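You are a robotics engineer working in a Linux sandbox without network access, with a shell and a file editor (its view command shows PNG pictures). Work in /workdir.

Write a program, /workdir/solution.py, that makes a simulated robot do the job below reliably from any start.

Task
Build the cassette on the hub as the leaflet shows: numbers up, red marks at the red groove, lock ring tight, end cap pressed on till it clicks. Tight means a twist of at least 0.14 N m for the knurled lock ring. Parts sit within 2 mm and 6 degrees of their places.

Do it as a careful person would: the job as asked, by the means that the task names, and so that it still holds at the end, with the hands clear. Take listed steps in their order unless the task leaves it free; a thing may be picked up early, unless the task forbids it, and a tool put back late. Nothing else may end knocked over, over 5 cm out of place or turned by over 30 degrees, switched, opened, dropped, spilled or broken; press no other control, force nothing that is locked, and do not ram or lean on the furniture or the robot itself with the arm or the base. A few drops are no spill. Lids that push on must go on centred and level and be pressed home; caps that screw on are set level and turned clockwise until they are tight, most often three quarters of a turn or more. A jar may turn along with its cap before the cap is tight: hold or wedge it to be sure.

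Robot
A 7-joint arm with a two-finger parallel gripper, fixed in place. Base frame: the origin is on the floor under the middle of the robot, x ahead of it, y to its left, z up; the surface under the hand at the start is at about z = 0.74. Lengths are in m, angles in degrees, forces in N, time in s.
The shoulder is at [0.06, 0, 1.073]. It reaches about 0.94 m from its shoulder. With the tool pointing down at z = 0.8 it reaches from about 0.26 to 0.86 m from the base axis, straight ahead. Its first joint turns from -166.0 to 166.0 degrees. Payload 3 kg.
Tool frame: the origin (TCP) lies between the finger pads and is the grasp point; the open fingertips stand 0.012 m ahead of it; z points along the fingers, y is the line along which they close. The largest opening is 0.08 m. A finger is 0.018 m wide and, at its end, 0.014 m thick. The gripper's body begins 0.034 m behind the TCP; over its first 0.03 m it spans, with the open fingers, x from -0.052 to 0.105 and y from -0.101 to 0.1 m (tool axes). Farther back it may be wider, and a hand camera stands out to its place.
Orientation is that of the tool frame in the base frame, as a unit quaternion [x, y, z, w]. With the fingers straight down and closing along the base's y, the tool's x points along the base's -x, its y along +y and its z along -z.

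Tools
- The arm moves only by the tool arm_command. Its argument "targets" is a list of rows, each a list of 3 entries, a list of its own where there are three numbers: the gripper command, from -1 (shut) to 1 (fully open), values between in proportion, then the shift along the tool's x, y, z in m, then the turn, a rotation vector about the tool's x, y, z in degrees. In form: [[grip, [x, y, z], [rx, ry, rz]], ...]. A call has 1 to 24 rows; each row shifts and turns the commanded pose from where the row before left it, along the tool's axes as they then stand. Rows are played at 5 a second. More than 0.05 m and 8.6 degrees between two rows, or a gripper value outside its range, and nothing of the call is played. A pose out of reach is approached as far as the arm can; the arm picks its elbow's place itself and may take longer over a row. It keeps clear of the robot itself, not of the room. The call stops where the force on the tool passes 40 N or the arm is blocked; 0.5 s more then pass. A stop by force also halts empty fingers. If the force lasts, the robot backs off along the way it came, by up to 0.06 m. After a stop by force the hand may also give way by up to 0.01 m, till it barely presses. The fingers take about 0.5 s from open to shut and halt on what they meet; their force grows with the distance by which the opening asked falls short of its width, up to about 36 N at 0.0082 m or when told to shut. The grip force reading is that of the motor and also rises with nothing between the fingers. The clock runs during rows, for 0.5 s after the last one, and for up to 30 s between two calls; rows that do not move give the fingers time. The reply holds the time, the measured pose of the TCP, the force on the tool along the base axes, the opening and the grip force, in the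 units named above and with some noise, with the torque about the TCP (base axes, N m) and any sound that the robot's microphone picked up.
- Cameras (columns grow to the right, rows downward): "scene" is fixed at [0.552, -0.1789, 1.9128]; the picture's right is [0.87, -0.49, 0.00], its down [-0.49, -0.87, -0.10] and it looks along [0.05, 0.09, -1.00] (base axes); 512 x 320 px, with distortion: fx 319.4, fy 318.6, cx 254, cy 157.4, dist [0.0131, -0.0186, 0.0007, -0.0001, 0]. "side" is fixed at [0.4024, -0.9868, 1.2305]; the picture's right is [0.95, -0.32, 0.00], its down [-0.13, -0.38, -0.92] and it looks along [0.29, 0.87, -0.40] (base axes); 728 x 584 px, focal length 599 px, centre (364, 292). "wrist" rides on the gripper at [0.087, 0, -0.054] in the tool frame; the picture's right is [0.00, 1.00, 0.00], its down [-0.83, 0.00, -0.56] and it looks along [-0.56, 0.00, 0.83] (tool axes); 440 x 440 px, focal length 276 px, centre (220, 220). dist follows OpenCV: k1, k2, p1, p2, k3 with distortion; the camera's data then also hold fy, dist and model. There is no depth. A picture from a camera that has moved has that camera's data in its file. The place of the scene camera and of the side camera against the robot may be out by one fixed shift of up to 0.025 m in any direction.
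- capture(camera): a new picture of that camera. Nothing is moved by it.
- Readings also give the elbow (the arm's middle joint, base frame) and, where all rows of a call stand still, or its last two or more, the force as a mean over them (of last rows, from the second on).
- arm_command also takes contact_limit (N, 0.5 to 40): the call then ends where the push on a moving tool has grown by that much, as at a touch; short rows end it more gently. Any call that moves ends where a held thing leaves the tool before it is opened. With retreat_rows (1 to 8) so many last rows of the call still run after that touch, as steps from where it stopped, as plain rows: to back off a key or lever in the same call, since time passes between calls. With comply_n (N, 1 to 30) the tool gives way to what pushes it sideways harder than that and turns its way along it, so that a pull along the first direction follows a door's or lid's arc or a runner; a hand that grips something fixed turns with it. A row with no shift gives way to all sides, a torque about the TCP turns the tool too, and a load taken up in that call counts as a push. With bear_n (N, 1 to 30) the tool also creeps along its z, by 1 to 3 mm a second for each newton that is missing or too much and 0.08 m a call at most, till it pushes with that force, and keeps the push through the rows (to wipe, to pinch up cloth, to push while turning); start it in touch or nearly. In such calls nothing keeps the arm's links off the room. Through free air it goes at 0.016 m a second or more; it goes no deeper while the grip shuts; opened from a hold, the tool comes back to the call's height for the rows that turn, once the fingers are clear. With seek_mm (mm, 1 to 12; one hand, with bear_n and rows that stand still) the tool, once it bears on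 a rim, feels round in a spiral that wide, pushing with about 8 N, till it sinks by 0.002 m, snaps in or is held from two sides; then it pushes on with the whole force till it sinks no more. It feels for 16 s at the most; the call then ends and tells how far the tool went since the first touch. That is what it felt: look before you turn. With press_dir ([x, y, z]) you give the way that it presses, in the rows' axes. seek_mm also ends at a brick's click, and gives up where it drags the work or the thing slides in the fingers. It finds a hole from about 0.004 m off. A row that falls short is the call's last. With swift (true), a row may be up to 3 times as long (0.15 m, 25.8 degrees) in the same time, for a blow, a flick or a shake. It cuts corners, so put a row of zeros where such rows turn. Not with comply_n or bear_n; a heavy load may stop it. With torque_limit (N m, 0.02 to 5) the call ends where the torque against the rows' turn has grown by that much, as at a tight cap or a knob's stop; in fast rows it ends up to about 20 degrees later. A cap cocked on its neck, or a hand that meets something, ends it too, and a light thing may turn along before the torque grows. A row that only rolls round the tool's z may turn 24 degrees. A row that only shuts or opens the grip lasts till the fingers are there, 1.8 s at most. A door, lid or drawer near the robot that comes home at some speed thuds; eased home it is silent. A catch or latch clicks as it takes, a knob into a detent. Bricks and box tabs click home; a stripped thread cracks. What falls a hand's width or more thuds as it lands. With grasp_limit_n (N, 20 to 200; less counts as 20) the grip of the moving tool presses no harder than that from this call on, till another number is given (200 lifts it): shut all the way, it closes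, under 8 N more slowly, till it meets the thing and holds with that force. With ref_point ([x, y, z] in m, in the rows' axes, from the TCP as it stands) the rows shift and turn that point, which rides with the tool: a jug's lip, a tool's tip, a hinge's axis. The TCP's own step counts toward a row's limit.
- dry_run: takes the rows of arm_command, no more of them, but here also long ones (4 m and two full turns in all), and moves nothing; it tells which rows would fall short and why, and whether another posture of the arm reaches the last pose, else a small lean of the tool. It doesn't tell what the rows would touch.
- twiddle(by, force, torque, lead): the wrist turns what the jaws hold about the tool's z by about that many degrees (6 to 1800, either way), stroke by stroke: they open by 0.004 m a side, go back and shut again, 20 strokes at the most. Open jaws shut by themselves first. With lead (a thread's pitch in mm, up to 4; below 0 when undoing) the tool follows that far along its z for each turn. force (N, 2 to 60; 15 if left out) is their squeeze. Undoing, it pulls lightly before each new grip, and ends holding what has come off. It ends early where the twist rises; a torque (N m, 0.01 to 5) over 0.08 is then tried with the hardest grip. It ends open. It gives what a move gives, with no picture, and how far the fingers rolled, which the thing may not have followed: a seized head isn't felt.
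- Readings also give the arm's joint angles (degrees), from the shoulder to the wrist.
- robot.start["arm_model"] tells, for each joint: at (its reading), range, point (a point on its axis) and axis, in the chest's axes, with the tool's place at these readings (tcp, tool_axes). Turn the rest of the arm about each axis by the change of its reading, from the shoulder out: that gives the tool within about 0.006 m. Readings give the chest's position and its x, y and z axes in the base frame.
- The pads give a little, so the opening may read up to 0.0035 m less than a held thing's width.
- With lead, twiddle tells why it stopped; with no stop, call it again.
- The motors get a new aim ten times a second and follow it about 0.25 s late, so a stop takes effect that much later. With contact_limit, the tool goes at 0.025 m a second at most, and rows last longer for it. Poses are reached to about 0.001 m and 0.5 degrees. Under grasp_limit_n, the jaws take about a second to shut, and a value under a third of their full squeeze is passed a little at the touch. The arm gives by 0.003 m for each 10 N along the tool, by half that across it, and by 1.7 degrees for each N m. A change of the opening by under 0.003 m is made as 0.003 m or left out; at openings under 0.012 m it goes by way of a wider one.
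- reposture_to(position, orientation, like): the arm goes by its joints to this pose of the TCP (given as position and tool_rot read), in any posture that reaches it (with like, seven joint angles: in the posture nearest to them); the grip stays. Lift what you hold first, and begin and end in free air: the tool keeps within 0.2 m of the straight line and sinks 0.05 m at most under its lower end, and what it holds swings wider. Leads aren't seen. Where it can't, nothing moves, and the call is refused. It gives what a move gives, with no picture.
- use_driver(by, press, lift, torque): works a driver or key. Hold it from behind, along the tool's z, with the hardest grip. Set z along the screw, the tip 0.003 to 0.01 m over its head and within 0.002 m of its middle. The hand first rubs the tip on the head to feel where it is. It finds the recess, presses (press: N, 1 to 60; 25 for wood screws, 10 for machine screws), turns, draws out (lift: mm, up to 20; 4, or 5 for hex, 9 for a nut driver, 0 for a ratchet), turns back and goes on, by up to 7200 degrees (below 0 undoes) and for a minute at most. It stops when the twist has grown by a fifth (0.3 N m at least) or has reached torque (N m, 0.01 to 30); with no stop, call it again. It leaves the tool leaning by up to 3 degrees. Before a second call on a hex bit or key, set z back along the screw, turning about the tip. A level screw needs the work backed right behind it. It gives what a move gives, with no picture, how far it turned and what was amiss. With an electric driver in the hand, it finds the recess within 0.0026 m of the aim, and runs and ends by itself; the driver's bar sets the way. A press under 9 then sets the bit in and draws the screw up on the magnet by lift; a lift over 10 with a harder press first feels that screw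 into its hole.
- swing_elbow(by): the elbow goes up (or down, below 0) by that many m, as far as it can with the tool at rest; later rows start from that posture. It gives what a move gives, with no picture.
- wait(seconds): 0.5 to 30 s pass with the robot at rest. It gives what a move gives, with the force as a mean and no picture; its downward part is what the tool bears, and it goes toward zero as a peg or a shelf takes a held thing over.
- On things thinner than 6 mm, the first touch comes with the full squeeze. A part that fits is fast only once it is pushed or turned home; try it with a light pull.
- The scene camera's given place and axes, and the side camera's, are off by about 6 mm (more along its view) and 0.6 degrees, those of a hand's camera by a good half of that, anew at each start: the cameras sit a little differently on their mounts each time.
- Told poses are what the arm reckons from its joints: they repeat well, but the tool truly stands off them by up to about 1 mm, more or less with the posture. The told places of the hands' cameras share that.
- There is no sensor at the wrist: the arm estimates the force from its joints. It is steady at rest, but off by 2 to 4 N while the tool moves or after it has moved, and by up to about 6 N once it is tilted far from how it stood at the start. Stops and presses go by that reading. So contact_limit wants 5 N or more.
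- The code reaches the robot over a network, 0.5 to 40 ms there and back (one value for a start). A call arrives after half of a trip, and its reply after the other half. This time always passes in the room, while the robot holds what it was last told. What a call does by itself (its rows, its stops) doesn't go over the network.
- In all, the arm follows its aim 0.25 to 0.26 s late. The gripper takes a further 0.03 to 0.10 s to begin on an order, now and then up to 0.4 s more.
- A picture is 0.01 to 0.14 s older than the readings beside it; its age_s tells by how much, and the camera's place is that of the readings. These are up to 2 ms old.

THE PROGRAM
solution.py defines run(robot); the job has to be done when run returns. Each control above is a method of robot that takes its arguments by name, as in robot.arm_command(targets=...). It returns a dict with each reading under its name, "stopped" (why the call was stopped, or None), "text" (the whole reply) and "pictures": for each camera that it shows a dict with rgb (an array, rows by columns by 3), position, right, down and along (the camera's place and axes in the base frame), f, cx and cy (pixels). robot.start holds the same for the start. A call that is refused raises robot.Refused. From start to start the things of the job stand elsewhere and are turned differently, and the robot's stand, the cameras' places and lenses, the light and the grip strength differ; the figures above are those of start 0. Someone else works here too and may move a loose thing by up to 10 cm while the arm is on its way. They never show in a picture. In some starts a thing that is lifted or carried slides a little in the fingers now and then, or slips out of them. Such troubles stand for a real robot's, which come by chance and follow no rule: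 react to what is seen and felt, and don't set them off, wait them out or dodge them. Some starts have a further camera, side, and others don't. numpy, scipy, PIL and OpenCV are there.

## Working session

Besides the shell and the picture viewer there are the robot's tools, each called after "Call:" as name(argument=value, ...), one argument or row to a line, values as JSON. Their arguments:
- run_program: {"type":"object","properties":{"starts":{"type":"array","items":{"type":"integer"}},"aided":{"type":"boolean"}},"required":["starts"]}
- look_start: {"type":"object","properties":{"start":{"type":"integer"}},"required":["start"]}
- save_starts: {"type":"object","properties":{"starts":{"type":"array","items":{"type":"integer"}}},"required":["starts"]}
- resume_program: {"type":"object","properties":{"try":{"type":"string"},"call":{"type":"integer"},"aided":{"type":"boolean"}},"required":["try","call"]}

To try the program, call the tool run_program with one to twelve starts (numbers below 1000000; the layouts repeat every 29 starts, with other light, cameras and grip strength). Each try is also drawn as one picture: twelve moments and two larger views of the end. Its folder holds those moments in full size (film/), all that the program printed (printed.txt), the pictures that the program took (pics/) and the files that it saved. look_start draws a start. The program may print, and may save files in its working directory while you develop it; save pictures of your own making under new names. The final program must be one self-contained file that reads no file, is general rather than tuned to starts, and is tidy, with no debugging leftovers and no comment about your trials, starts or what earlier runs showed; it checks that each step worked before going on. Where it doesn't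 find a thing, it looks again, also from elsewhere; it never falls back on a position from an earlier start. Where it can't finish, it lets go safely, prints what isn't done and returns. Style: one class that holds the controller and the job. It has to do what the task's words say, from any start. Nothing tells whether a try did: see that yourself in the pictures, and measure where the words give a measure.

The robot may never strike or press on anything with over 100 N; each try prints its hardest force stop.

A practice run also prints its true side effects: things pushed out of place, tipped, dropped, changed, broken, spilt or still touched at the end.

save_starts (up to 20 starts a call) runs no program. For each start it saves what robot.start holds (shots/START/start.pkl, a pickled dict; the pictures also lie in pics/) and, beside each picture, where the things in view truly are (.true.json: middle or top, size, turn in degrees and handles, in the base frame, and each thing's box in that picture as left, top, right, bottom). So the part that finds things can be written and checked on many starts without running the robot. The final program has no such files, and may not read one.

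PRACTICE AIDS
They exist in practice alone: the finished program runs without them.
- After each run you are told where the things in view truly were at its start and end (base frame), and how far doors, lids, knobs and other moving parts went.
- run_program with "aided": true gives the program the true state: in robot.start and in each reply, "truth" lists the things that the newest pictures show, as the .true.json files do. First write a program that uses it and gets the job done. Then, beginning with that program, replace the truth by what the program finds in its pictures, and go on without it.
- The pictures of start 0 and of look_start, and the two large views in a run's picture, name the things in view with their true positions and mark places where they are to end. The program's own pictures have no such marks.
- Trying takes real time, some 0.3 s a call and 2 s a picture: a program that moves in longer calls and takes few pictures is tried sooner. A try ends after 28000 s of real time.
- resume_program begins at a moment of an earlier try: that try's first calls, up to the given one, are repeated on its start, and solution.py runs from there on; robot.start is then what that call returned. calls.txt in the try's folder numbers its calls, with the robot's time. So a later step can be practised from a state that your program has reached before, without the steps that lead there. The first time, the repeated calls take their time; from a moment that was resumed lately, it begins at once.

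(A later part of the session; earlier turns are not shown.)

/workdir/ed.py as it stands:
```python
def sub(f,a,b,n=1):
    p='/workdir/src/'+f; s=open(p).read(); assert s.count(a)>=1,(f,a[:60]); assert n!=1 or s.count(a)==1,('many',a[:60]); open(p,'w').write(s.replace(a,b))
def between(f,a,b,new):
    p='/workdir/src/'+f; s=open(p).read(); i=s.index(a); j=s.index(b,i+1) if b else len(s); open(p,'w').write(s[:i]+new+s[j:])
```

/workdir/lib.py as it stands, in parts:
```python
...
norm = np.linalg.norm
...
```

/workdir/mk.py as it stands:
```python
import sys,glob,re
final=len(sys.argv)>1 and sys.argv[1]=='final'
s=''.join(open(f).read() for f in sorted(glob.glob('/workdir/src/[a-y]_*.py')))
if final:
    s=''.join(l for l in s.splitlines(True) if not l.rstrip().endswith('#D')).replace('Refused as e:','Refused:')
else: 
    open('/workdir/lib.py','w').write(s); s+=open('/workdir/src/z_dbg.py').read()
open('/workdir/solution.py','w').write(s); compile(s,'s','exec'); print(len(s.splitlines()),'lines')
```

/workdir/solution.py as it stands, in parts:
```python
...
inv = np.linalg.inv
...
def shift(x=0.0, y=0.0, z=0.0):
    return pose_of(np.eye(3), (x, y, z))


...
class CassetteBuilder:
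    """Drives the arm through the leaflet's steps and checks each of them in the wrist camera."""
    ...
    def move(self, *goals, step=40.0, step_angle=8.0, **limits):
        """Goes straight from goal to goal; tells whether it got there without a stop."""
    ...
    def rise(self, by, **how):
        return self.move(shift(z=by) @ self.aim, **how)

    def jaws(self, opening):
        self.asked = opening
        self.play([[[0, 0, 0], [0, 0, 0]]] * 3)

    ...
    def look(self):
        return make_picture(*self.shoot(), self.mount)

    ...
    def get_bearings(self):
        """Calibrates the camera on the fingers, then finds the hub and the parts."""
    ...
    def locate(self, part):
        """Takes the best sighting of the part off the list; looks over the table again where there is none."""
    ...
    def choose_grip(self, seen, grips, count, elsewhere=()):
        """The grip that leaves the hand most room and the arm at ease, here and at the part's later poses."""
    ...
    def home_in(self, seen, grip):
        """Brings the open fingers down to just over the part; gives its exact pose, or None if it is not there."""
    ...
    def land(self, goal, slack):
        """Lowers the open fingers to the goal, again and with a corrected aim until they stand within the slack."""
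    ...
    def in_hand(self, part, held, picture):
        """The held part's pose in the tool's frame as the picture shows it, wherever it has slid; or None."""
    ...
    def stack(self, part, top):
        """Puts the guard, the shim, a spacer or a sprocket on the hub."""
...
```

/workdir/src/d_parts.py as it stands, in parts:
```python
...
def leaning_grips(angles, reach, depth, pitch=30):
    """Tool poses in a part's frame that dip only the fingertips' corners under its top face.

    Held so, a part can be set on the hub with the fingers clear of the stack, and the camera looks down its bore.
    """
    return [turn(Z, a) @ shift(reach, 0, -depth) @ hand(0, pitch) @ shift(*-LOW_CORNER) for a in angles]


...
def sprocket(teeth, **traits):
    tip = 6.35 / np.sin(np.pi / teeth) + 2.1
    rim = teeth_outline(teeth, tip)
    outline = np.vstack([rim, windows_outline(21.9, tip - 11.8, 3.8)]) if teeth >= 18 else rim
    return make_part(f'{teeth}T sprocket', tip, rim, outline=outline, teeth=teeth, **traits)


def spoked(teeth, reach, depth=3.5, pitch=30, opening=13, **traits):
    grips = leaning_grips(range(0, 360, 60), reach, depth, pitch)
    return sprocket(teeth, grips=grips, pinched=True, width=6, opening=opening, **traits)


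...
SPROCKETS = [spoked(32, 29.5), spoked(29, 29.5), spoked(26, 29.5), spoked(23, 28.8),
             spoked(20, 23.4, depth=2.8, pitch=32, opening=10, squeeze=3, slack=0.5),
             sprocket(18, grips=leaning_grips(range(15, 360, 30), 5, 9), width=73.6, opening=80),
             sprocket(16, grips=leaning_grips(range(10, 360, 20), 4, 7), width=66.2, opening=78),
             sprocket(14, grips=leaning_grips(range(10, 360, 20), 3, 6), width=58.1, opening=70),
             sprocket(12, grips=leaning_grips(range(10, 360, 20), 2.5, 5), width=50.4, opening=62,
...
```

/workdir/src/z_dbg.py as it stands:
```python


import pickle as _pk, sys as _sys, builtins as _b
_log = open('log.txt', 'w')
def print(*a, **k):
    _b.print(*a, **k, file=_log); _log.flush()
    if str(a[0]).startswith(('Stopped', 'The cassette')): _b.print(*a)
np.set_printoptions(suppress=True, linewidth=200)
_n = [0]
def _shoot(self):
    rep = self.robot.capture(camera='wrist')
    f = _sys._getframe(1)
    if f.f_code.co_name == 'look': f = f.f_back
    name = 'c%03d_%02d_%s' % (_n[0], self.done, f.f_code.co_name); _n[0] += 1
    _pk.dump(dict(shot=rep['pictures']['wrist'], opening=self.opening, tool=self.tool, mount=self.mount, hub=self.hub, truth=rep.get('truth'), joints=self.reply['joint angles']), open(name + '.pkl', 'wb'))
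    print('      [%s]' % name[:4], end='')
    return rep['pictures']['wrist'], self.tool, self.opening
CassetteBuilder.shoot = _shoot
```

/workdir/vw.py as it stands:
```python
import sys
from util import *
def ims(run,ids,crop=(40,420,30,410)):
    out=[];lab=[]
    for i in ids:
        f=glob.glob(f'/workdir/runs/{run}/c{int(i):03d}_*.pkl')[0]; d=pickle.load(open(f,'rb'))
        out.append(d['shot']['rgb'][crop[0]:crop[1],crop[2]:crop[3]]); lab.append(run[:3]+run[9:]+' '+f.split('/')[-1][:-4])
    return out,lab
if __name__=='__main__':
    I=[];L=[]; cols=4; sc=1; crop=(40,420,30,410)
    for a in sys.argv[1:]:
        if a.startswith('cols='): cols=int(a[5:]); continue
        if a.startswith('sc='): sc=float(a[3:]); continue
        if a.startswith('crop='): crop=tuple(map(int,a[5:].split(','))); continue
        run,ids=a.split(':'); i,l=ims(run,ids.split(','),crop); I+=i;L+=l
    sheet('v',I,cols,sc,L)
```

```bash
cd /workdir; for r in runs/027*; do echo $r $(grep -c BLOCKED $r/log.txt); done; for s in 7 8; do echo == $s; sed -n '/^\* 20T/,$p' runs/027_start$s/log.txt | cut -c1-170 | grep -v "^  stock" | head -40; done; echo == 10;  sed -n '/^\* 23T/,$p' runs/027_start10/log.txt| cut -c1-170; echo == 11; cat runs/027_start11/log.txt | cut -c1-260
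```

```text
runs/027_start10 0
runs/027_start11 0
runs/027_start6 0
runs/027_start7 0
runs/027_start8 0
runs/027_start9 0
== 7
* 20T sprocket 354.9
  grip 20T sprocket cost 0.03 room 80 yaw 58 pitch 32
    STOP stopped in row 1: the held thing left the tool; the commanded pose is now the measured one [651.6  -0.4 935. ] [0.0, -2.3, 1.6]
      [c085]      [c086]      [c087]  stock [('20T', 632, -420, 0.79), ('18T', 603, 408, 0.75), ('16T', 622, -195, 0.72), ('14T', 562, 304, 0.72), ('12T', 622, -310, 0.72
  grip 20T sprocket cost 0.03 room 79 yaw 58 pitch 32
      [c088]      [c089]    hover [ 632.4 -421.6  764.2] d [ 0.  -1.1 -1.7] [-0.2  0.  -0.6] sc 0.94 0.94
    down [ 0.4 -0.5  2.4] F [-1.3, -2.0, 4.4]
    down [0.6 0.3 2.3] F [-0.7, -1.5, 5.7]
    STOP stopped in row 4: the force on the tool changed by as much as was asked; the commanded pose now lies on the row's line, as far along as the tool got [ 644.2 -403
    down [-0.2 -0.2  2.7] F [-0.3, -0.3, 3.3]
    op 6.3
      [c090]    held [  1.5   1.8 -12.1] [ 26.2 -16.8  -0.1] sc [0.14 0.83] op 6.3
    no posture
    HEARD thud
      [c091]    seat [1.2 1.2 0. ] [0. 0. 0.] sc 0.00 True
Stopped: the 20T sprocket did not go on. Not done: 20T sprocket, spacer, 18T sprocket, spacer, 16T sprocket, spacer, 14T sprocket, 12T sprocket, lock ring, end cap
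== 8
* 20T sprocket 349.3
  grip 20T sprocket cost 0.04 room 73 yaw 63 pitch 32
      [c085]      [c086]    hover [ 644.3 -463.9  764.6] d [ 1.7 -1.6  0. ] [ 0.2 -0.  -0.2] sc 0.94 0.94
    down [ 0.3 -0.6  2.6] F [-2.6, -0.4, 4.2]
    down [ 0.3 -0.   2.5] F [-1.0, -1.2, 2.5]
    op 6.4
      [c087]    held [  1.6   2.7 -13.4] [ 28.9 -15.4   0.2] sc [0.14 0.85] op 6.4
    no posture
    HEARD thud
      [c088]    seat [1.2 1.2 0. ] [0. 0. 0.] sc 0.00 True
Stopped: the 20T sprocket did not go on. Not done: 20T sprocket, spacer, 18T sprocket, spacer, 16T sprocket, spacer, 14T sprocket, 12T sprocket, lock ring, end cap
== 10
* 23T sprocket 329.7
  grip 23T sprocket cost 0.02 room 56 yaw 30 pitch 30
      [c077]      [c078]    hover [519.6 153.2 765.4] d [ 0.4  1.1 -2.3] [-0.2 -0.5 -0.1] sc 0.92 0.92
    down [ 0.5 -0.   0.2] F [-0.3, 0.6, -0.5]
    op 5.9
      [c079]    held [0.1 0.1 0.1] [ 0.   0.2 -0.3] sc [0.83 0.83] op 5.9
      [c080]    held [ 0.   0.1 -0.2] [-0.5 -0.1 -0. ] sc [0.66 0.66] op 5.9
    sight [-0.1  0.2 26.6] [ 0.6  0.2 -0.1] hub [0.1 0.3] q 0.64 e [0.2 0.1 0.9] F [0.8, 0.3, -1.6]
      [c081]    held [-0.1 -0.1  0.2] [ 0.  -0.3 -0. ] sc [0.61 0.61] op 5.9
    sight [-0.3  0.3  6.2] [ 0.2  0.1 -0.1] hub [0.2 0.3] q 0.57 e [ 0.6 -0.2 -0.1] F [1.3, 0.1, -1.0]
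      [c082]    held [ 0.2 -0.   1. ] [-0.7  3.4  0.1] sc [0.65 0.65] op 5.9
    sight [-0.4 -0.   0.3] [ 1.1 -3.5  0.3] hub [-0.1  0.5] q 0.64 e [-0.   0.5  1.4] F [0.4, 0.2, 0.6]
      [c083]    seat [1.5 1.1 1.7] [-0.  -0.1 -0.3] sc 0.10 True
Stopped: the 23T sprocket did not go on. Not done: 23T sprocket, spacer, 20T sprocket, spacer, 18T sprocket, spacer, 16T sprocket, spacer, 14T sprocket, 12T sprocket, loc
== 11
      [c000]      [c001]      [c002]      [c003]      [c004]cal [ 0.7   3.28 -2.1 ] [ 0.04 -0.1   0.08] 0.87
      [c005]      [c006]      [c007]      [c008]hub [700.43  -0.21 890.09] groove 179.9 red 0.58 [0.85, 0.81, 0.79, 0.79]
  stock [('spo', 864, 318, 0.93), ('23T', 713, 151, 0.76), ('20T', 741, -400, 0.66), ('32T', 828, -206, 0.66), ('spa', 606, -250, 0.95), ('spa', 618, -324, 0.95), ('spa', 610, 120, 0.95), ('spa', 595, -176, 0.95), ('spa', 617, 194, 0.95), ('spa', 630, 338, 0.9
      [c009]  grip lock ring cost 0.10 room 25 yaw -120 pitch 15
      [c010]      [c011]    hover [603.6 -36.4 753.5] d [ 0.8  0.  -0.5] [ 0.3 -0.3 -0.2] sc 0.89 0.85
    down [ 0.5  0.4 -0.1] F [1.3, -0.2, 0.7]
    op 38.5
      [c012]    held [ 0.3 -0.2  0.5] [ 0. -0. -0.] sc [0.8 0.8] op 38.5
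    spot [543. -36. 754.]
      [c013]      [c014]* spoke guard 76.3
  grip spoke guard cost 0.18 room 86 yaw -155 pitch 30
      [c015]      [c016]    hover [864.  317.1 765.8] d [-0.2 -0.4 -0.4] [ 0.2 -0.2  1. ] sc 0.98 0.97
    down [ 0.5 -0.4 -0.2] F [1.5, 0.3, -1.2]
    op 10.9
      [c017]    held [-0.2  0.3 -0.2] [-0.2 -0.2 -0.2] sc [0.93 0.93] op 10.9
    REFUSED it found no way there; nothing moved [-10.  37.   0.  77.  22.  86.  45.]
    HEARD thud
      [c018]    seat [1.2 1.2 0. ] [ 0.  0. -0.] sc 0.00 True
Stopped: the spoke guard did not go on. Not done: spoke guard, gold shim, 32T sprocket, spacer, 29T sprocket, spacer, 26T sprocket, spacer, 23T sprocket, spacer, 20T sprocket, spacer, 18T sprocket, spacer, 16T sprocket, spacer, 14T sprocket, 12T sprocket, lock
```

```bash
cd /workdir && cat > st.py <<'E'
import re,sys,glob,numpy as np
def vecs(l): return [np.array(x.split(),float) for x in re.findall(r'\[([-\d. ]+)\]',l)]
for f in sorted(sum([glob.glob(f'runs/{a}*/log.txt') for a in sys.argv[1:]],[])):
    part=''
    for l in open(f):
        if l.startswith('*'): part=l[2:].strip()
        t=re.sub(r'\s*\[c\d+\]','',l).strip(); c=re.findall(r'\[c\d+\]',l)
        show=False
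        if t.startswith('held'):
            v=vecs(t); show=np.linalg.norm(v[0])>1.6 or np.linalg.norm(v[1])>3 or v[2].max()<0.5
        if re.match('STOP|HEARD|REFUSED|BLOCKED|not at|mark diff|take fail|no post|Stopped|[A-Z]{4}',t) and 'snap' not in t and 'changed by as much' not in t: show=True
        if t.startswith('hover'): show=np.linalg.norm(vecs(t)[1][:2])>5
        if show: print(f[5:-8],part,c[-1] if c else '',t[:130])
E
python3 st.py 025 027 | grep -v BLOCKED | cut -c1-170; for p in 32T 29T 26T 23T 20T; do echo $p; for r in runs/027*; do sed -n "/^\* $p/,/op /p" $r/log.txt | grep down | tail -1; done; done
```

```text
025_start1 gold shim 79.8 [c021] held [ 1.6  0.1 -1.5] [ 0.  0. -0.] sc [0.87 0.87] op 41.3
025_start1 spacer 134.4 [c035] held [-3.4  0.1 -0.4] [ 0. -0.  0.] sc [0.33 0.73] op 41.3
025_start1 spacer 191.5 [c048] held [ 1.4  1.  -1.2] [-0.  0.  0.] sc [0.84 0.84] op 41.3
025_start1 spacer 250.0 [c062] held [ 1.4  0.8 -0.6] [ 0. -0.  0.] sc [0.7  0.84] op 41.3
025_start1 spacer 306.0 [c076] held [ 1.8  0.2 -0.9] [ 0. -0.  0.] sc [0.69 0.85] op 41.3
025_start1 20T sprocket 333.8  STOP stopped in row 2: the held thing left the tool; the commanded pose is now the measured one [599.7  -0.3 950.1] [0.6, -0.8, -0
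025_start1 20T sprocket 333.8 [c089] held [0.1 0.  1.5] [-1.1  4.3  0.2] sc [0.59 0.59] op 5.9
025_start1 20T sprocket 333.8 [c090] held [ 0.7 -0.2 -6.1] [ -1.  -14.4   0.2] sc [0.8 0.8] op 5.9
025_start1 20T sprocket 333.8  STOP stopped in row 22: the held thing left the tool; the commanded pose is now the measured one [624.4   0.1 902.5] [-0.2, -0.5, 
025_start1 spacer 395.3 [c095] held [ 1.2 -1.6 -0.6] [-0. -0.  0.] sc [0.72 0.79] op 41.3
025_start1 18T sprocket 422.0 [c103] held [-0.4  0.2 -4.5] [-1.6 -2.4  0.3] sc [0.71 0.71] op 73.5
025_start1 spacer 458.0 [c111] held [ 1.4  0.3 -0.8] [0. 0. 0.] sc [0.86 0.86] op 41.3
025_start1 16T sprocket 485.4 [c119] held [-0.3 -0.1 -0. ] [ 0.5 -0.9  0. ] sc [0.47 0.46] op 66.1
025_start1 16T sprocket 485.4 [c120] held [ 0.  -0.   0.1] [-0.  -0.1  0.2] sc [0.39 0.39] op 66.1
025_start1 14T sprocket 539.3 [c134] held [-0.4 -0.   0.5] [ 0.2 -0.6 -0. ] sc [0.48 0.48] op 58.4
025_start2  [c013] held [ 0.7 -1.4  2.9] [ 0.  0. -0.] sc [0.81 0.81] op 18.2
025_start2 spacer 163.2 [c038] held [ 1.7 -0.2 -1.5] [ 0. -0.  0.] sc [0.82 0.82] op 41.3
025_start2 spacer 219.7 [c052] held [ 1.4 -0.1 -1.4] [ 0.  0. -0.] sc [0.83 0.83] op 41.6
025_start2 spacer 219.7 [c055] held [ 0.9 -0.3 -1.6] [-0.  0. -0.] sc [0.73 0.71] op 41.6
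025_start2 spacer 275.4 [c066] held [ 1.7  0.1 -1.6] [ 0. -0. -0.] sc [0.81 0.81] op 41.6
025_start2 spacer 329.1 [c080] held [ 1.2  0.2 -1.8] [0. 0. 0.] sc [0.8 0.8] op 41.9
025_start2 20T sprocket 356.5  STOP stopped in row 2: the held thing left the tool; the commanded pose is now the measured one [600.3   0.3 944.8] [1.5, -1.0, -3
025_start2 20T sprocket 356.5 [c090] held [-0.4 -1.3 -2.5] [ 0.8 -3.5  2. ] sc [0.92 0.92] op 6.1
025_start2 20T sprocket 356.5 [c091] held [ 0.  -0.1  0.5] [ 2.4  0.8 -0. ] sc [0.45 0.48] op 6.1
025_start2 spacer 414.1 [c097] held [ 1.6 -0.2 -0.9] [0. 0. 0.] sc [0.78 0.78] op 41.6
025_start2 spacer 470.7 [c111] held [ 1.3  0.4 -1.5] [0. 0. 0.] sc [0.84 0.84] op 41.3
025_start2 spacer 470.7 [c113] held [-1.2 -0.1  1.1] [-0. -0. -0.] sc [0.68 0.68] op 41.3
025_start2 16T sprocket 496.4 [c118] held [ 1.5 -0.5  0.6] [ 1.  -0.7  0.1] sc [0.81 0.81] op 66.2
025_start3 spacer 197.4 [c044] held [-1.9  0.4 -1.2] [-0.  0. -0.] sc [0.29 0.86] op 41.5
025_start3 spacer 322.9 [c076] held [-0.2 -0.9 -1.4] [ 0.  0. -0.] sc [0.87 0.87] op 41.5
025_start3 spacer 493.2 [c119] held [-3.1  1.8  0.5] [-0.  0. -0.] sc [0.33 0.8 ] op 41.4
025_start3 spacer 549.1 [c132] held [-0.4  1.8 -1.3] [-0.  0. -0.] sc [0.77 0.78] op 41.0
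025_start4  [c013] held [ 2.3  7.3 -2. ] [-0.  0.  0.] sc [0.78 0.74] op 19.0
025_start4 spacer 216.1 [c054] held [-0.   0.1 -2.2] [0. 0. 0.] sc [0.6 0.6] op 41.5
025_start4 20T sprocket 356.1 [c088] held [-0.  -0.1  0.1] [ 0.1 -0.7  0.1] sc [0.49 0.49] op 6.0
025_start4 20T sprocket 356.1 [c089] held [-0.1  0.1 -0. ] [ 0.1 -0.1 -0. ] sc [0.42 0.42] op 6.0
025_start4 spacer 443.4 [c110] held [-0.9  0.5  1.3] [-0. -0.  0.] sc [0.67 0.68] op 41.3
025_start4 16T sprocket 471.4 [c117] held [-0.1  0.1  0.3] [-0.1  0.3 -0. ] sc [0.41 0.41] op 66.0
025_start5 spacer 152.4 [c038] held [ 1.3  0.4 -1.1] [0. 0. 0.] sc [0.89 0.89] op 41.4
025_start5 spacer 207.8 [c054] held [-0.2 -0.  -2.3] [-0. -0. -0.] sc [0.64 0.64] op 41.0
025_start5 spacer 207.8 [c055] held [0.2 0.1 1.8] [-0.  0. -0.] sc [0.62 0.73] op 41.0
025_start5 spacer 266.0 [c068] held [ 0.2 -0.7 -1.5] [-0.  0.  0.] sc [0.68 0.7 ] op 41.2
025_start5 spacer 319.1 [c080] held [ 0.9 -1.8 -1.6] [-0.  0. -0.] sc [0.86 0.72] op 41.0
025_start5 20T sprocket 345.5 [c088] held [ 0.1 -0.1 -1.8] [ 0.  -4.9  0.1] sc [0.63 0.63] op 5.9
025_start5 20T sprocket 345.5 [c089] held [-0.  0. -2.] [-0.2 -4.5 -0. ] sc [0.64 0.65] op 5.9
025_start5 spacer 375.0 [c094] held [ 1.4 -0.1 -1.3] [-0.  0. -0.] sc [0.87 0.87] op 41.0
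025_start5 spacer 429.0 [c108] held [-0.6 -2.4 -0.3] [ 0.  0. -0.] sc [0.36 0.87] op 41.2
025_start5 spacer 429.0 [c110] held [-1.2  0.3  1.4] [-0. -0.  0.] sc [0.66 0.66] op 41.2
025_start6 spacer 161.9 [c038] held [ 0.3 -2.  -0.8] [ 0. -0. -0.] sc [0.68 0.83] op 41.5
025_start6 20T sprocket 391.4 [c100] held [ 0.3 -0.1 -1.7] [-0.3 -3.  -0.3] sc [0.68 0.68] op 6.1
025_start6 spacer 420.9 [c104] held [ 1.8 -1.5 -1.5] [ 0.  0. -0.] sc [0.62 0.83] op 41.5
025_start6 18T sprocket 447.0  Stopped: the 18T sprocket did not go on. Not done: 18T sprocket, spacer, 16T sprocket, spacer, 14T sprocket, 12T sprocket, lock ri
027_start10  [c015] not at hover
027_start10  [c019] held [ 3.8 -2.4  0. ] [0. 0. 0.] sc [0.77 0.72] op 18.4
027_start10 spacer 249.0 [c058] held [ 1.  -1.3 -1.3] [-0.  0. -0.] sc [0.81 0.81] op 41.3
027_start10 23T sprocket 329.7 [c082] held [ 0.2 -0.   1. ] [-0.7  3.4  0.1] sc [0.65 0.65] op 5.9
027_start10 23T sprocket 329.7  Stopped: the 23T sprocket did not go on. Not done: 23T sprocket, spacer, 20T sprocket, spacer, 18T sprocket, spacer, 16T sprocket,
027_start11   REFUSED it found no way there; nothing moved [-10.  37.   0.  77.  22.  86.  45.]
027_start11   HEARD thud
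027_start11   Stopped: the spoke guard did not go on. Not done: spoke guard, gold shim, 32T sprocket, spacer, 29T sprocket, spacer, 26T sprocket
027_start6 20T sprocket 358.3 [c090] held [ 0.3 -0.1 -1.6] [-0.6 -2.5 -0. ] sc [0.67 0.67] op 6.1
027_start7 20T sprocket 354.9  STOP stopped in row 1: the held thing left the tool; the commanded pose is now the measured one [651.6  -0.4 935. ] [0.0, -2.3, 1.
027_start7 20T sprocket 354.9 [c090] held [  1.5   1.8 -12.1] [ 26.2 -16.8  -0.1] sc [0.14 0.83] op 6.3
027_start7 20T sprocket 354.9  no posture
027_start7 20T sprocket 354.9  HEARD thud
027_start7 20T sprocket 354.9  Stopped: the 20T sprocket did not go on. Not done: 20T sprocket, spacer, 18T sprocket, spacer, 16T sprocket, spacer, 14T sprocket,
027_start8 spacer 158.6 [c038] held [ 1.3  0.9 -1.6] [-0. -0. -0.] sc [0.87 0.86] op 41.4
027_start8 spacer 213.4 [c052] held [ 0.6  0.5 -1.7] [-0. -0. -0.] sc [0.86 0.86] op 41.4
027_start8 spacer 271.1 [c066] held [ 1.   0.8 -1.2] [0. 0. 0.] sc [0.89 0.89] op 41.4
027_start8 20T sprocket 349.3 [c087] held [  1.6   2.7 -13.4] [ 28.9 -15.4   0.2] sc [0.14 0.85] op 6.4
027_start8 20T sprocket 349.3  no posture
027_start8 20T sprocket 349.3  HEARD thud
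027_start8 20T sprocket 349.3  Stopped: the 20T sprocket did not go on. Not done: 20T sprocket, spacer, 18T sprocket, spacer, 16T sprocket, spacer, 14T sprocket,
027_start9  [c017] held [-5.9  1.4 -1.5] [-0. -0.  0.] sc [0.83 0.83] op 18.4
027_start9 spacer 197.2 [c042] held [ 1.1 -0.  -1.3] [-0.  0. -0.] sc [0.87 0.86] op 41.5
027_start9 spacer 308.4 [c070] held [ 1.   0.3 -1.5] [0. 0. 0.] sc [0.87 0.87] op 41.5
027_start9 spacer 361.8 [c084] held [ 1.1  0.2 -1.3] [-0.  0. -0.] sc [0.86 0.86] op 41.5
027_start9 spacer 415.5 [c098] held [ 0.9  0.6 -1.5] [-0. -0. -0.] sc [0.85 0.85] op 41.5
027_start9 16T sprocket 495.5 [c121] held [0.  0.  0.1] [-0.2  0.2 -0.2] sc [0.49 0.49] op 66.0
027_start9 14T sprocket 546.7 [c134] held [-0.2 -0.1 -0.2] [ 0.5 -1.1  0.1] sc [0.48 0.47] op 58.1
027_start9 14T sprocket 546.7 [c135] held [-0.2  0.   0.4] [-0.3 -0.3 -0.1] sc [0.46 0.46] op 58.1
32T
    down [ 0.2 -0.1  0.3] F [-0.4, 1.1, -0.3]
    down [ 0.1 -0.1  0.6] F [-1.1, -0.7, 1.0]
    down [ 0.2  0.4 -0.1] F [-3.5, -0.6, -1.6]
    down [-0.1  0.1 -0. ] F [-2.1, -3.0, 0.2]
    down [ 0.2 -0.3 -0.3] F [-0.7, 0.4, 1.1]
29T
    down [ 0.6 -0.1 -0.1] F [0.3, 0.9, -1.0]
    down [ 0.1 -0.4  0.2] F [-0.8, -0.7, -0.6]
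    down [0.4 0.2 0.1] F [-1.1, -1.4, 1.6]
    down [0.5 0.  0.2] F [-3.8, -1.7, 0.8]
    down [-0.4  0.2  0.4] F [0.0, 0.7, 1.8]
26T
    down [ 0.3 -0.  -0.3] F [0.2, 0.7, -0.5]
    down [0.3 0.1 0.4] F [0.1, -1.1, -0.1]
    down [ 0.5  0.1 -0.1] F [-1.1, -0.8, 0.8]
    down [ 0.3 -0.2 -0.1] F [-1.5, -1.0, 0.1]
    down [ 0.3  0.  -0.3] F [-0.2, 1.3, 2.4]
23T
    down [ 0.5 -0.   0.2] F [-0.3, 0.6, -0.5]
    down [-0.  -0.8 -0.2] F [1.5, -0.4, -0.6]
    down [-0.1 -0.3  0.4] F [-0.6, -2.5, 1.4]
    down [-0.1  0.3  0.3] F [0.7, -2.3, -0.8]
    down [ 0.1 -0.5  0.3] F [-1.3, 1.6, 0.8]
20T
    down [0.2 0.2 2.1] F [1.1, 2.3, 5.5]
    down [-0.2 -0.2  2.7] F [-0.3, -0.3, 3.3]
    down [ 0.3 -0.   2.5] F [-1.0, -1.2, 2.5]
    down [ 0.4 -0.1  1.4] F [-1.1, 0.9, 3.3]
```

```bash
cd /workdir && python3 - <<'E'
from ed import *
sub('d_parts.py','spoked(20, 23.4, depth=2.8, pitch=32, opening=10, squeeze=3, slack=0.5),','sprocket(20, grips=leaning_grips(range(9, 360, 18), 20.3, 4.6), width=76.5, opening=80, slack=0.8),')
E
python3 mk.py; cat >> solution.py <<'E'

def run(robot):
    b = CassetteBuilder(robot)
    b.get_bearings()
    b.steps = [(SPROCKETS[4], -38)]
    try: b.stack(*b.steps[0])
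    except RuntimeError as e: pass
E
python3 vw.py 025_start4:12,13 027_start9:16,17 027_start10:18,19 025_start2:12,13 sc=1.2
```

```text
1059 lines
```

View /workdir/tmp/v.png

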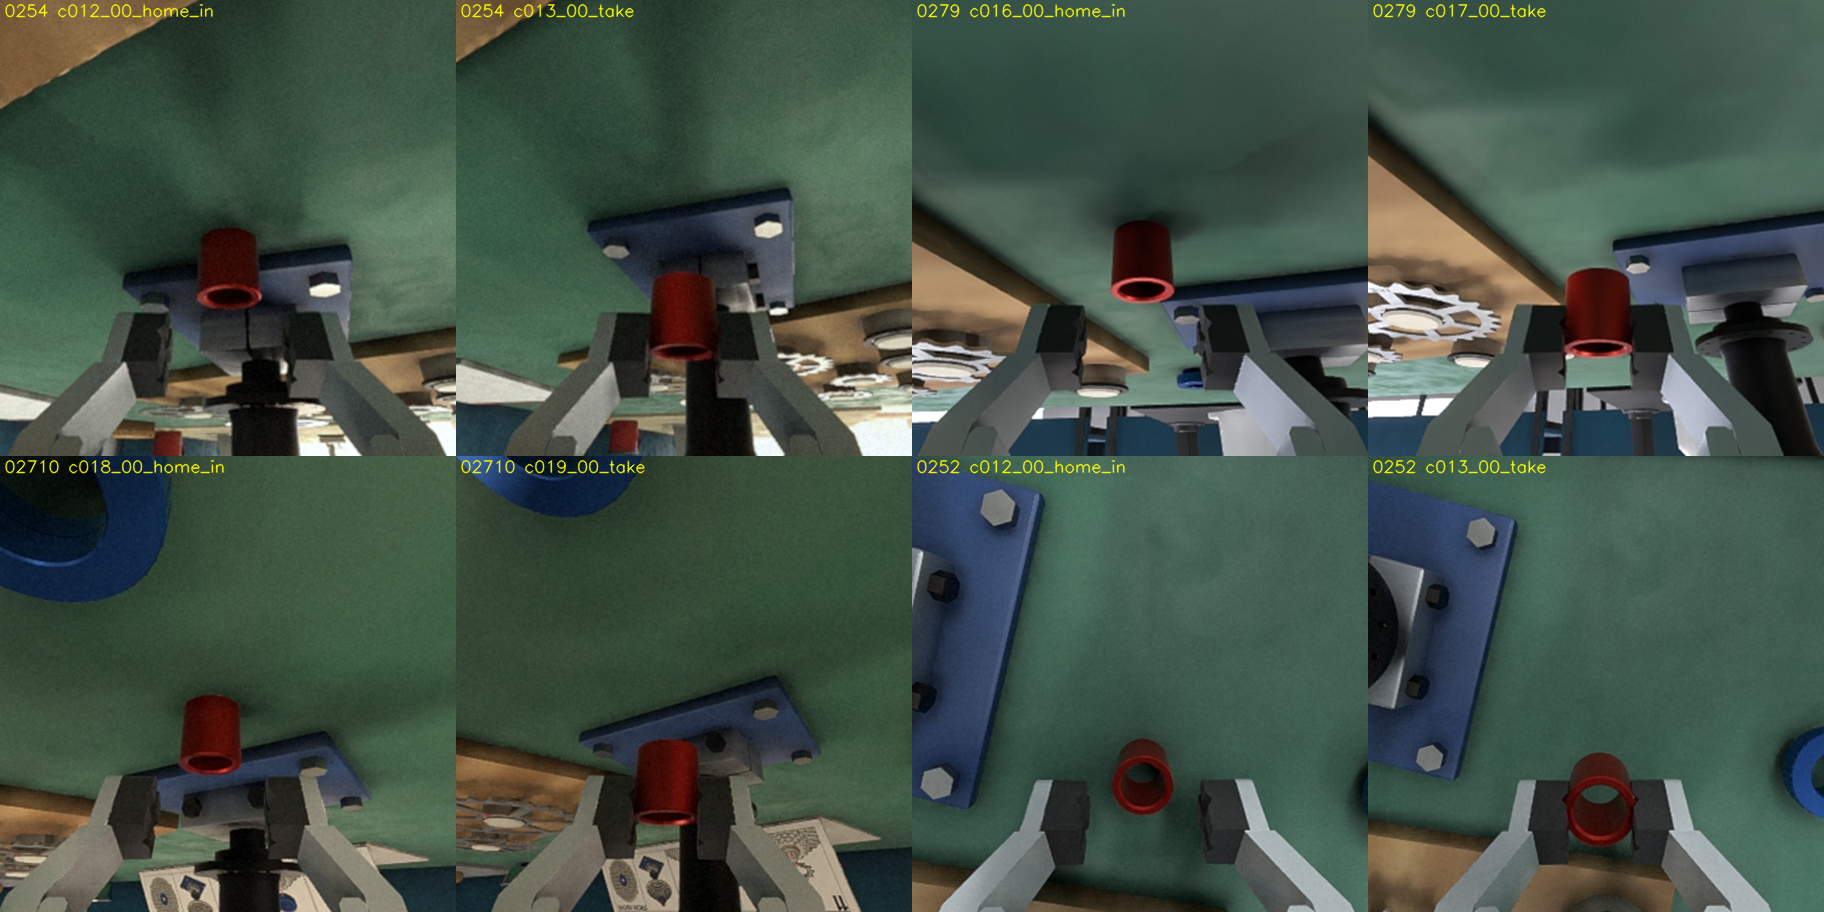

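Call:
run_program(
  starts=[7,8,11],
)

```text
start 7: the program ran to its end; ended at 117 s after 79 calls; force stops 0; side effects: none; picture: runs/028_start7/film.png
truly, at the start (base frame, m): spoke guard middle [0.748, 0.375, 0.765], turned -91.0 degrees; gold shim middle [0.647, 0.296, 0.765], turned -91.0 degrees; thirty-two tooth sprocket middle [0.754, -0.247, 0.765], turned -127.0 degrees; black spacer middle [0.511, 0.158, 0.765], turned -91.0 degrees; twenty-nine tooth sprocket middle [0.756, 0.21, 0.765], turned -41.0 degrees; black spacer middle [0.511, 0.233, 0.765], turned -91.0 degrees; twenty-six tooth sprocket middle [0.763, -0.402, 0.765], turned -72.0 degrees; black spacer middle [0.532, -0.174, 0.765], turned -92.0 degrees; twenty-three tooth sprocket middle [0.611, 0.197, 0.765], turned -116.0 degrees; black spacer middle [0.529, -0.249, 0.765], turned -92.0 degrees; twenty tooth sprocket middle [0.632, -0.422, 0.765], turned -32.0 degrees; black spacer middle [0.526, -0.324, 0.765], turned -92.0 degrees; eighteen tooth sprocket middle [0.604, 0.407, 0.765], turned -61.0 degrees; black spacer middle [0.523, -0.399, 0.765], turned -92.0 degrees; sixteen tooth sprocket middle [0.62, -0.196, 0.765], turned -147.0 degrees; black spacer middle [0.513, 0.378, 0.765], turned -91.0 degrees
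truly, at the end (base frame, m): spoke guard middle [0.748, 0.375, 0.765], turned -91.0 degrees; gold shim middle [0.647, 0.296, 0.765], turned -91.0 degrees; thirty-two tooth sprocket middle [0.754, -0.247, 0.765], turned -127.0 degrees; black spacer middle [0.511, 0.158, 0.765], turned -91.0 degrees; twenty-nine tooth sprocket middle [0.756, 0.21, 0.765], turned -41.0 degrees; black spacer middle [0.511, 0.233, 0.765], turned -91.0 degrees; twenty-six tooth sprocket middle [0.763, -0.402, 0.765], turned -72.0 degrees; black spacer middle [0.532, -0.174, 0.765], turned -92.0 degrees; twenty-three tooth sprocket middle [0.611, 0.197, 0.765], turned -116.0 degrees; black spacer middle [0.529, -0.249, 0.765], turned -92.0 degrees; twenty tooth sprocket middle [0.632, -0.421, 0.765], turned -29.0 degrees; black spacer middle [0.526, -0.324, 0.765], turned -92.0 degrees; eighteen tooth sprocket middle [0.604, 0.407, 0.765], turned -61.0 degrees; black spacer middle [0.523, -0.399, 0.765], turned -92.0 degrees; sixteen tooth sprocket middle [0.62, -0.196, 0.765], turned -147.0 degrees; black spacer middle [0.513, 0.378, 0.765], turned -91.0 degrees

start 8: the program ran to its end; ended at 167 s after 106 calls; force stops 0; side effects: none; picture: runs/028_start8/film.png
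truly, at the start (base frame, m): spoke guard middle [0.749, 0.308, 0.765], turned -85.0 degrees; gold shim middle [0.655, 0.22, 0.765], turned -85.0 degrees; thirty-two tooth sprocket middle [0.751, -0.278, 0.765], turned -122.0 degrees; black spacer middle [0.532, 0.069, 0.765], turned -85.0 degrees; twenty-nine tooth sprocket middle [0.772, 0.144, 0.765], turned -35.0 degrees; black spacer middle [0.526, 0.144, 0.765], turned -85.0 degrees; twenty-six tooth sprocket middle [0.773, -0.433, 0.765], turned -67.0 degrees; black spacer middle [0.523, -0.225, 0.765], turned -87.0 degrees; twenty-three tooth sprocket middle [0.628, 0.118, 0.765], turned -110.0 degrees; black spacer middle [0.527, -0.299, 0.765], turned -87.0 degrees; twenty tooth sprocket middle [0.644, -0.464, 0.765], turned -27.0 degrees; black spacer middle [0.53, -0.374, 0.765], turned -87.0 degrees; eighteen tooth sprocket middle [0.602, 0.326, 0.765], turned -55.0 degrees; black spacer middle [0.534, -0.449, 0.765], turned -87.0 degrees; sixteen tooth sprocket middle [0.613, -0.239, 0.765], turned -142.0 degrees; black spacer middle [0.514, 0.289, 0.765], turned -85.0 degrees
truly, at the end (base frame, m): spoke guard middle [0.749, 0.308, 0.765], turned -85.0 degrees; gold shim middle [0.655, 0.22, 0.765], turned -85.0 degrees; thirty-two tooth sprocket middle [0.751, -0.278, 0.765], turned -122.0 degrees; black spacer middle [0.532, 0.069, 0.765], turned -85.0 degrees; twenty-nine tooth sprocket middle [0.772, 0.144, 0.765], turned -35.0 degrees; black spacer middle [0.526, 0.144, 0.765], turned -85.0 degrees; twenty-six tooth sprocket middle [0.773, -0.433, 0.765], turned -67.0 degrees; black spacer middle [0.523, -0.225, 0.765], turned -87.0 degrees; twenty-three tooth sprocket middle [0.628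, 0.118, 0.765], turned -110.0 degrees; black spacer middle [0.527, -0.3, 0.765], turned -87.0 degrees; twenty tooth sprocket middle [0.644, -0.457, 0.766], turned -48.0 degrees; black spacer middle [0.53, -0.374, 0.765], turned -87.0 degrees; eighteen tooth sprocket middle [0.602, 0.326, 0.765], turned -55.0 degrees; black spacer middle [0.534, -0.449, 0.765], turned -87.0 degrees; sixteen tooth sprocket middle [0.613, -0.239, 0.765], turned -142.0 degrees; black spacer middle [0.514, 0.289, 0.765], turned -85.0 degrees

start 11: the program ran to its end; ended at 124 s after 84 calls; force stops 0; side effects: gear is still touched; picture: runs/028_start11/film.png
truly, at the start (base frame, m): spoke guard middle [0.864, 0.317, 0.765], turned -95.0 degrees; gold shim middle [0.757, 0.246, 0.765], turned -95.0 degrees; thirty-two tooth sprocket middle [0.828, -0.207, 0.765], turned -116.0 degrees; black spacer middle [0.61, 0.118, 0.765], turned -95.0 degrees; twenty-nine tooth sprocket middle [0.859, 0.152, 0.765], turned -45.0 degrees; black spacer middle [0.617, 0.193, 0.765], turned -95.0 degrees; twenty-six tooth sprocket middle [0.866, -0.358, 0.765], turned -61.0 degrees; black spacer middle [0.596, -0.177, 0.765], turned -81.0 degrees; twenty-three tooth sprocket middle [0.713, 0.15, 0.765], turned -120.0 degrees; black spacer middle [0.607, -0.251, 0.765], turned -81.0 degrees; twenty tooth sprocket middle [0.741, -0.402, 0.765], turned -21.0 degrees; black spacer middle [0.618, -0.325, 0.765], turned -81.0 degrees; eighteen tooth sprocket middle [0.722, 0.36, 0.765], turned -65.0 degrees; black spacer middle [0.629, -0.399, 0.765], turned -81.0 degrees; sixteen tooth sprocket middle [0.687, -0.182, 0.765], turned -136.0 degrees; black spacer middle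 [0.63, 0.338, 0.765], turned -95.0 degrees
truly, at the end (base frame, m): spoke guard middle [0.864, 0.317, 0.765], turned -95.0 degrees; gold shim middle [0.757, 0.246, 0.765], turned -95.0 degrees; thirty-two tooth sprocket middle [0.828, -0.207, 0.765], turned -116.0 degrees; black spacer middle [0.61, 0.118, 0.765], turned -95.0 degrees; twenty-nine tooth sprocket middle [0.859, 0.152, 0.765], turned -45.0 degrees; black spacer middle [0.617, 0.193, 0.765], turned -95.0 degrees; twenty-six tooth sprocket middle [0.866, -0.358, 0.765], turned -61.0 degrees; black spacer middle [0.596, -0.177, 0.765], turned -81.0 degrees; twenty-three tooth sprocket middle [0.713, 0.15, 0.765], turned -120.0 degrees; black spacer middle [0.607, -0.251, 0.765], turned -81.0 degrees; twenty tooth sprocket middle [0.74, -0.402, 0.767], turned -15.0 degrees; black spacer middle [0.618, -0.325, 0.765], turned -81.0 degrees; eighteen tooth sprocket middle [0.722, 0.36, 0.765], turned -65.0 degrees; black spacer middle [0.629, -0.399, 0.765], turned -81.0 degrees; sixteen tooth sprocket middle [0.687, -0.182, 0.765], turned -136.0 degrees; black spacer middle [0.63, 0.338, 0.765], turned -95.0 degrees
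```

```bash
cd /workdir && for s in 7 8 11; do sed -n '4,$p' runs/028_start$s/log.txt | grep -v stock | cut -c1-200 | head -24; echo; done; python3 vw.py 028_start7:10,11 028_start11:10,11 sc=1.2
```

```text
  grip 20T sprocket cost 0.02 room 81 yaw 31 pitch 30
      [c009]      [c010]    hover [ 632.3 -421.9  764.8] d [ 2.2  1.8 -1.3] [ 0.1  0.4 -0.2] sc 0.93 0.93
    down [-0.3 -0.6  0.3] F [-0.8, -0.7, 1.8]
    op 71.2
    take failed op 71.2
  grip 20T sprocket cost 0.02 room 81 yaw 31 pitch 30
      [c014]      [c015]    hover [ 631.5 -423.   764.4] d [-0.5 -1.7 -1.5] [-0.  -0.4 -0.3] sc 0.93 0.93
    down [ 0.4  0.4 -0.1] F [-1.0, -1.6, 2.6]
    op 72.1
    take failed op 72.1
  grip 20T sprocket cost 0.02 room 84 yaw 30 pitch 30
      [c020]      [c021]    hover [ 631.7 -423.3  764.5] d [ 1.2  1.4 -2.2] [-0.1 -0.  -0.2] sc 0.93 0.93
    down [-0.4 -0.   0.2] F [-2.1, -0.1, 1.7]
    op 71.2
    take failed op 71.2
  grip 20T sprocket cost 0.02 room 83 yaw -111 pitch 30
      [c025]    mark differs

  grip 20T sprocket cost 0.03 room 77 yaw 54 pitch 30
      [c009]      [c010]    hover [ 644.3 -463.7  764.7] d [ 2.  -0.9 -0.2] [-0.1  0.1  0.1] sc 0.93 0.93
    down [ 0.6 -0.5  1.7] F [-0.4, 1.1, 2.8]
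    op 71.7
    take failed op 71.7
  grip 20T sprocket cost 0.02 room 77 yaw 49 pitch 30
      [c014]      [c015]    hover [ 644.3 -465.   764.5] d [-0.9  0.8 -0.6] [0.4 0.1 0.3] sc 0.93 0.93
    down [ 0.5 -0.9  2.1] F [-1.8, -1.4, 3.3]
    down [0.2 0.4 0.2] F [-0.9, -0.3, -0.4]
    STOP stopped in row 2: the held thing left the tool; the commanded pose is now the measured one [ 658.8 -450.4  777.3] [-1.7, -1.8, -1.0]
    op 69.9
    take failed op 69.9
  grip 20T sprocket cost 0.03 room 78 yaw 51 pitch 30
      [c026]    not at hover
  grip 20T sprocket cost 0.03 room 78 yaw 51 pitch 30
      [c037]    not at hover

  grip 20T sprocket cost 0.03 room 81 yaw 78 pitch 30
      [c009]      [c010]    hover [ 741.4 -401.9  765.4] d [ 0.  -1.4 -0.6] [ 0.2 -0.1  1.4] sc 0.93 0.93
    down [ 0.1 -0.1  0.1] F [-2.7, 1.6, -1.8]
    op 68.5
    take failed op 68.5
  grip 20T sprocket cost 0.03 room 81 yaw 71 pitch 30
      [c014]      [c015]    hover [ 740.8 -401.8  764.6] d [-2.3 -1.3 -1.3] [ 0.2  0.2 -1.2] sc 0.93 0.93
    down [ 0.3  0.2 -0.5] F [-0.7, 0.9, -2.2]
    op 69.8
    take failed op 69.8
  grip 20T sprocket cost 0.03 room 78 yaw 70 pitch 30
      [c020]      [c021]    hover [ 740.3 -401.8  765. ] d [ 0.2 -1.9 -0.4] [-0.8  0.  -1.8] sc 0.93 0.93
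    down [-0.1  0.   0.5] F [-0.5, 1.7, 1.2]
    op 71.6
    take failed op 71.6
  grip 20T sprocket cost 0.03 room 80 yaw 75 pitch 30
      [c025]      [c026]    hover [ 741.3 -403.   765.5] d [-0.1 -1.9 -0.3] [-0.5  0.1 -0.6] sc 0.93 0.93
    down [ 0.3 -0.1 -0.5] F [-0.8, -0.6, 0.4]
    op 70.6
    take failed op 70.6
```

View /workdir/tmp/v.png

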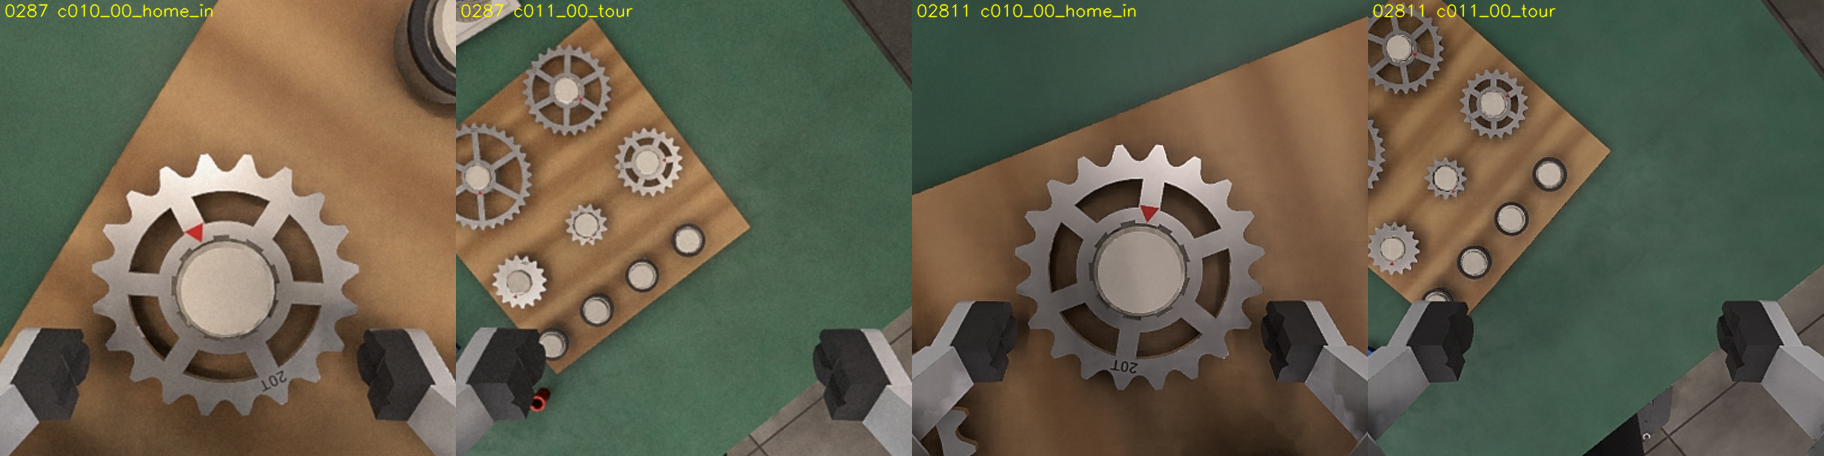

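```bash
cd /workdir && python3 mk.py; cat >> solution.py <<'E'

def run(robot):
    b = CassetteBuilder(robot)
    b.get_bearings()
    part = SPROCKETS[4]
    seen = b.locate(part)
    t = lambda p: np.tan(np.radians(p))
    def front(pitch, x, depth):   # front edge crosses the mid plane at x
        s, c = np.sin(np.radians(pitch)), np.cos(np.radians(pitch))
        return x + 18 * c - (depth - 18 * s - 0.9) * t(pitch)
    for name, reach, depth, pitch in [('p0', front(0, 15.5, 5), 5, 0), ('p10', front(10, 15.5, 7), 7, 10), ('steep30', -15.5 - 4.1 * t(30), 5, 30), ('p20', front(20, 15.5, 9.5), 9.5, 20), ('steep15', -15.5 - 4.1 * t(15), 5, 15)]:
        print('==', name, round(reach, 1))
        grips = leaning_grips(range(9, 360, 18), reach, depth, pitch)
        grip = b.choose_grip(seen, grips, 0)
        b.jaws(80)
        pose = b.home_in(seen, grip)
        if pose is None: break
        seen.pose = pose
        b.land(pose @ grip, 0.8)
        down = b.aim
        held = inv(b.tool) @ pose
        for op in (77, 74, 68):
            b.jaws(op); print('   asked', op, 'op %.1f' % b.opening, b.reply['finger_force'], b.reply['ft_force'])
        held = b.in_hand(part, held, b.look())
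        if held is not None:
            b.rise(8, step=2); b.rise(30, step=15)
            b.move(shift(x=20) @ b.aim, b.aim, step=20)
            b.in_hand(part, held, b.look())
            b.move(shift(z=8) @ down, step=10); b.move(down, step=2, contact_limit=8)
        b.jaws(80); b.rise(30, step=10)
E
```

```text
1059 lines
```

Call:
run_program(
  starts=[7],
)

```text
start 7: the program ran to its end; ended at 111 s after 88 calls; force stops 0; side effects: none; picture: runs/029_start7/film.png
truly, at the start (base frame, m): spoke guard middle [0.748, 0.375, 0.765], turned -91.0 degrees; gold shim middle [0.647, 0.296, 0.765], turned -91.0 degrees; thirty-two tooth sprocket middle [0.754, -0.247, 0.765], turned -127.0 degrees; black spacer middle [0.511, 0.158, 0.765], turned -91.0 degrees; twenty-nine tooth sprocket middle [0.756, 0.21, 0.765], turned -41.0 degrees; black spacer middle [0.511, 0.233, 0.765], turned -91.0 degrees; twenty-six tooth sprocket middle [0.763, -0.402, 0.765], turned -72.0 degrees; black spacer middle [0.532, -0.174, 0.765], turned -92.0 degrees; twenty-three tooth sprocket middle [0.611, 0.197, 0.765], turned -116.0 degrees; black spacer middle [0.529, -0.249, 0.765], turned -92.0 degrees; twenty tooth sprocket middle [0.632, -0.422, 0.765], turned -32.0 degrees; black spacer middle [0.526, -0.324, 0.765], turned -92.0 degrees; eighteen tooth sprocket middle [0.604, 0.407, 0.765], turned -61.0 degrees; black spacer middle [0.523, -0.399, 0.765], turned -92.0 degrees; sixteen tooth sprocket middle [0.62, -0.196, 0.765], turned -147.0 degrees; black spacer middle [0.513, 0.378, 0.765], turned -91.0 degrees
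truly, at the end (base frame, m): spoke guard middle [0.748, 0.375, 0.765], turned -91.0 degrees; gold shim middle [0.647, 0.296, 0.765], turned -91.0 degrees; thirty-two tooth sprocket middle [0.755, -0.242, 0.765], turned -128.0 degrees; black spacer middle [0.511, 0.158, 0.765], turned -91.0 degrees; twenty-nine tooth sprocket middle [0.756, 0.21, 0.765], turned -41.0 degrees; black spacer middle [0.511, 0.233, 0.765], turned -91.0 degrees; twenty-six tooth sprocket middle [0.764, -0.398, 0.765], turned -73.0 degrees; black spacer middle [0.532, -0.17, 0.765], turned -92.0 degrees; twenty-three tooth sprocket middle [0.611, 0.197, 0.765], turned -116.0 degrees; black spacer middle [0.53, -0.245, 0.765], turned -92.0 degrees; twenty tooth sprocket middle [0.632, -0.409, 0.766], turned -31.0 degrees; black spacer middle [0.527, -0.32, 0.765], turned -92.0 degrees; eighteen tooth sprocket middle [0.604, 0.407, 0.765], turned -61.0 degrees; black spacer middle [0.524, -0.395, 0.765], turned -92.0 degrees; sixteen tooth sprocket middle [0.621, -0.192, 0.765], turned -147.0 degrees; black spacer middle [0.513, 0.378, 0.765], turned -91.0 degrees
```

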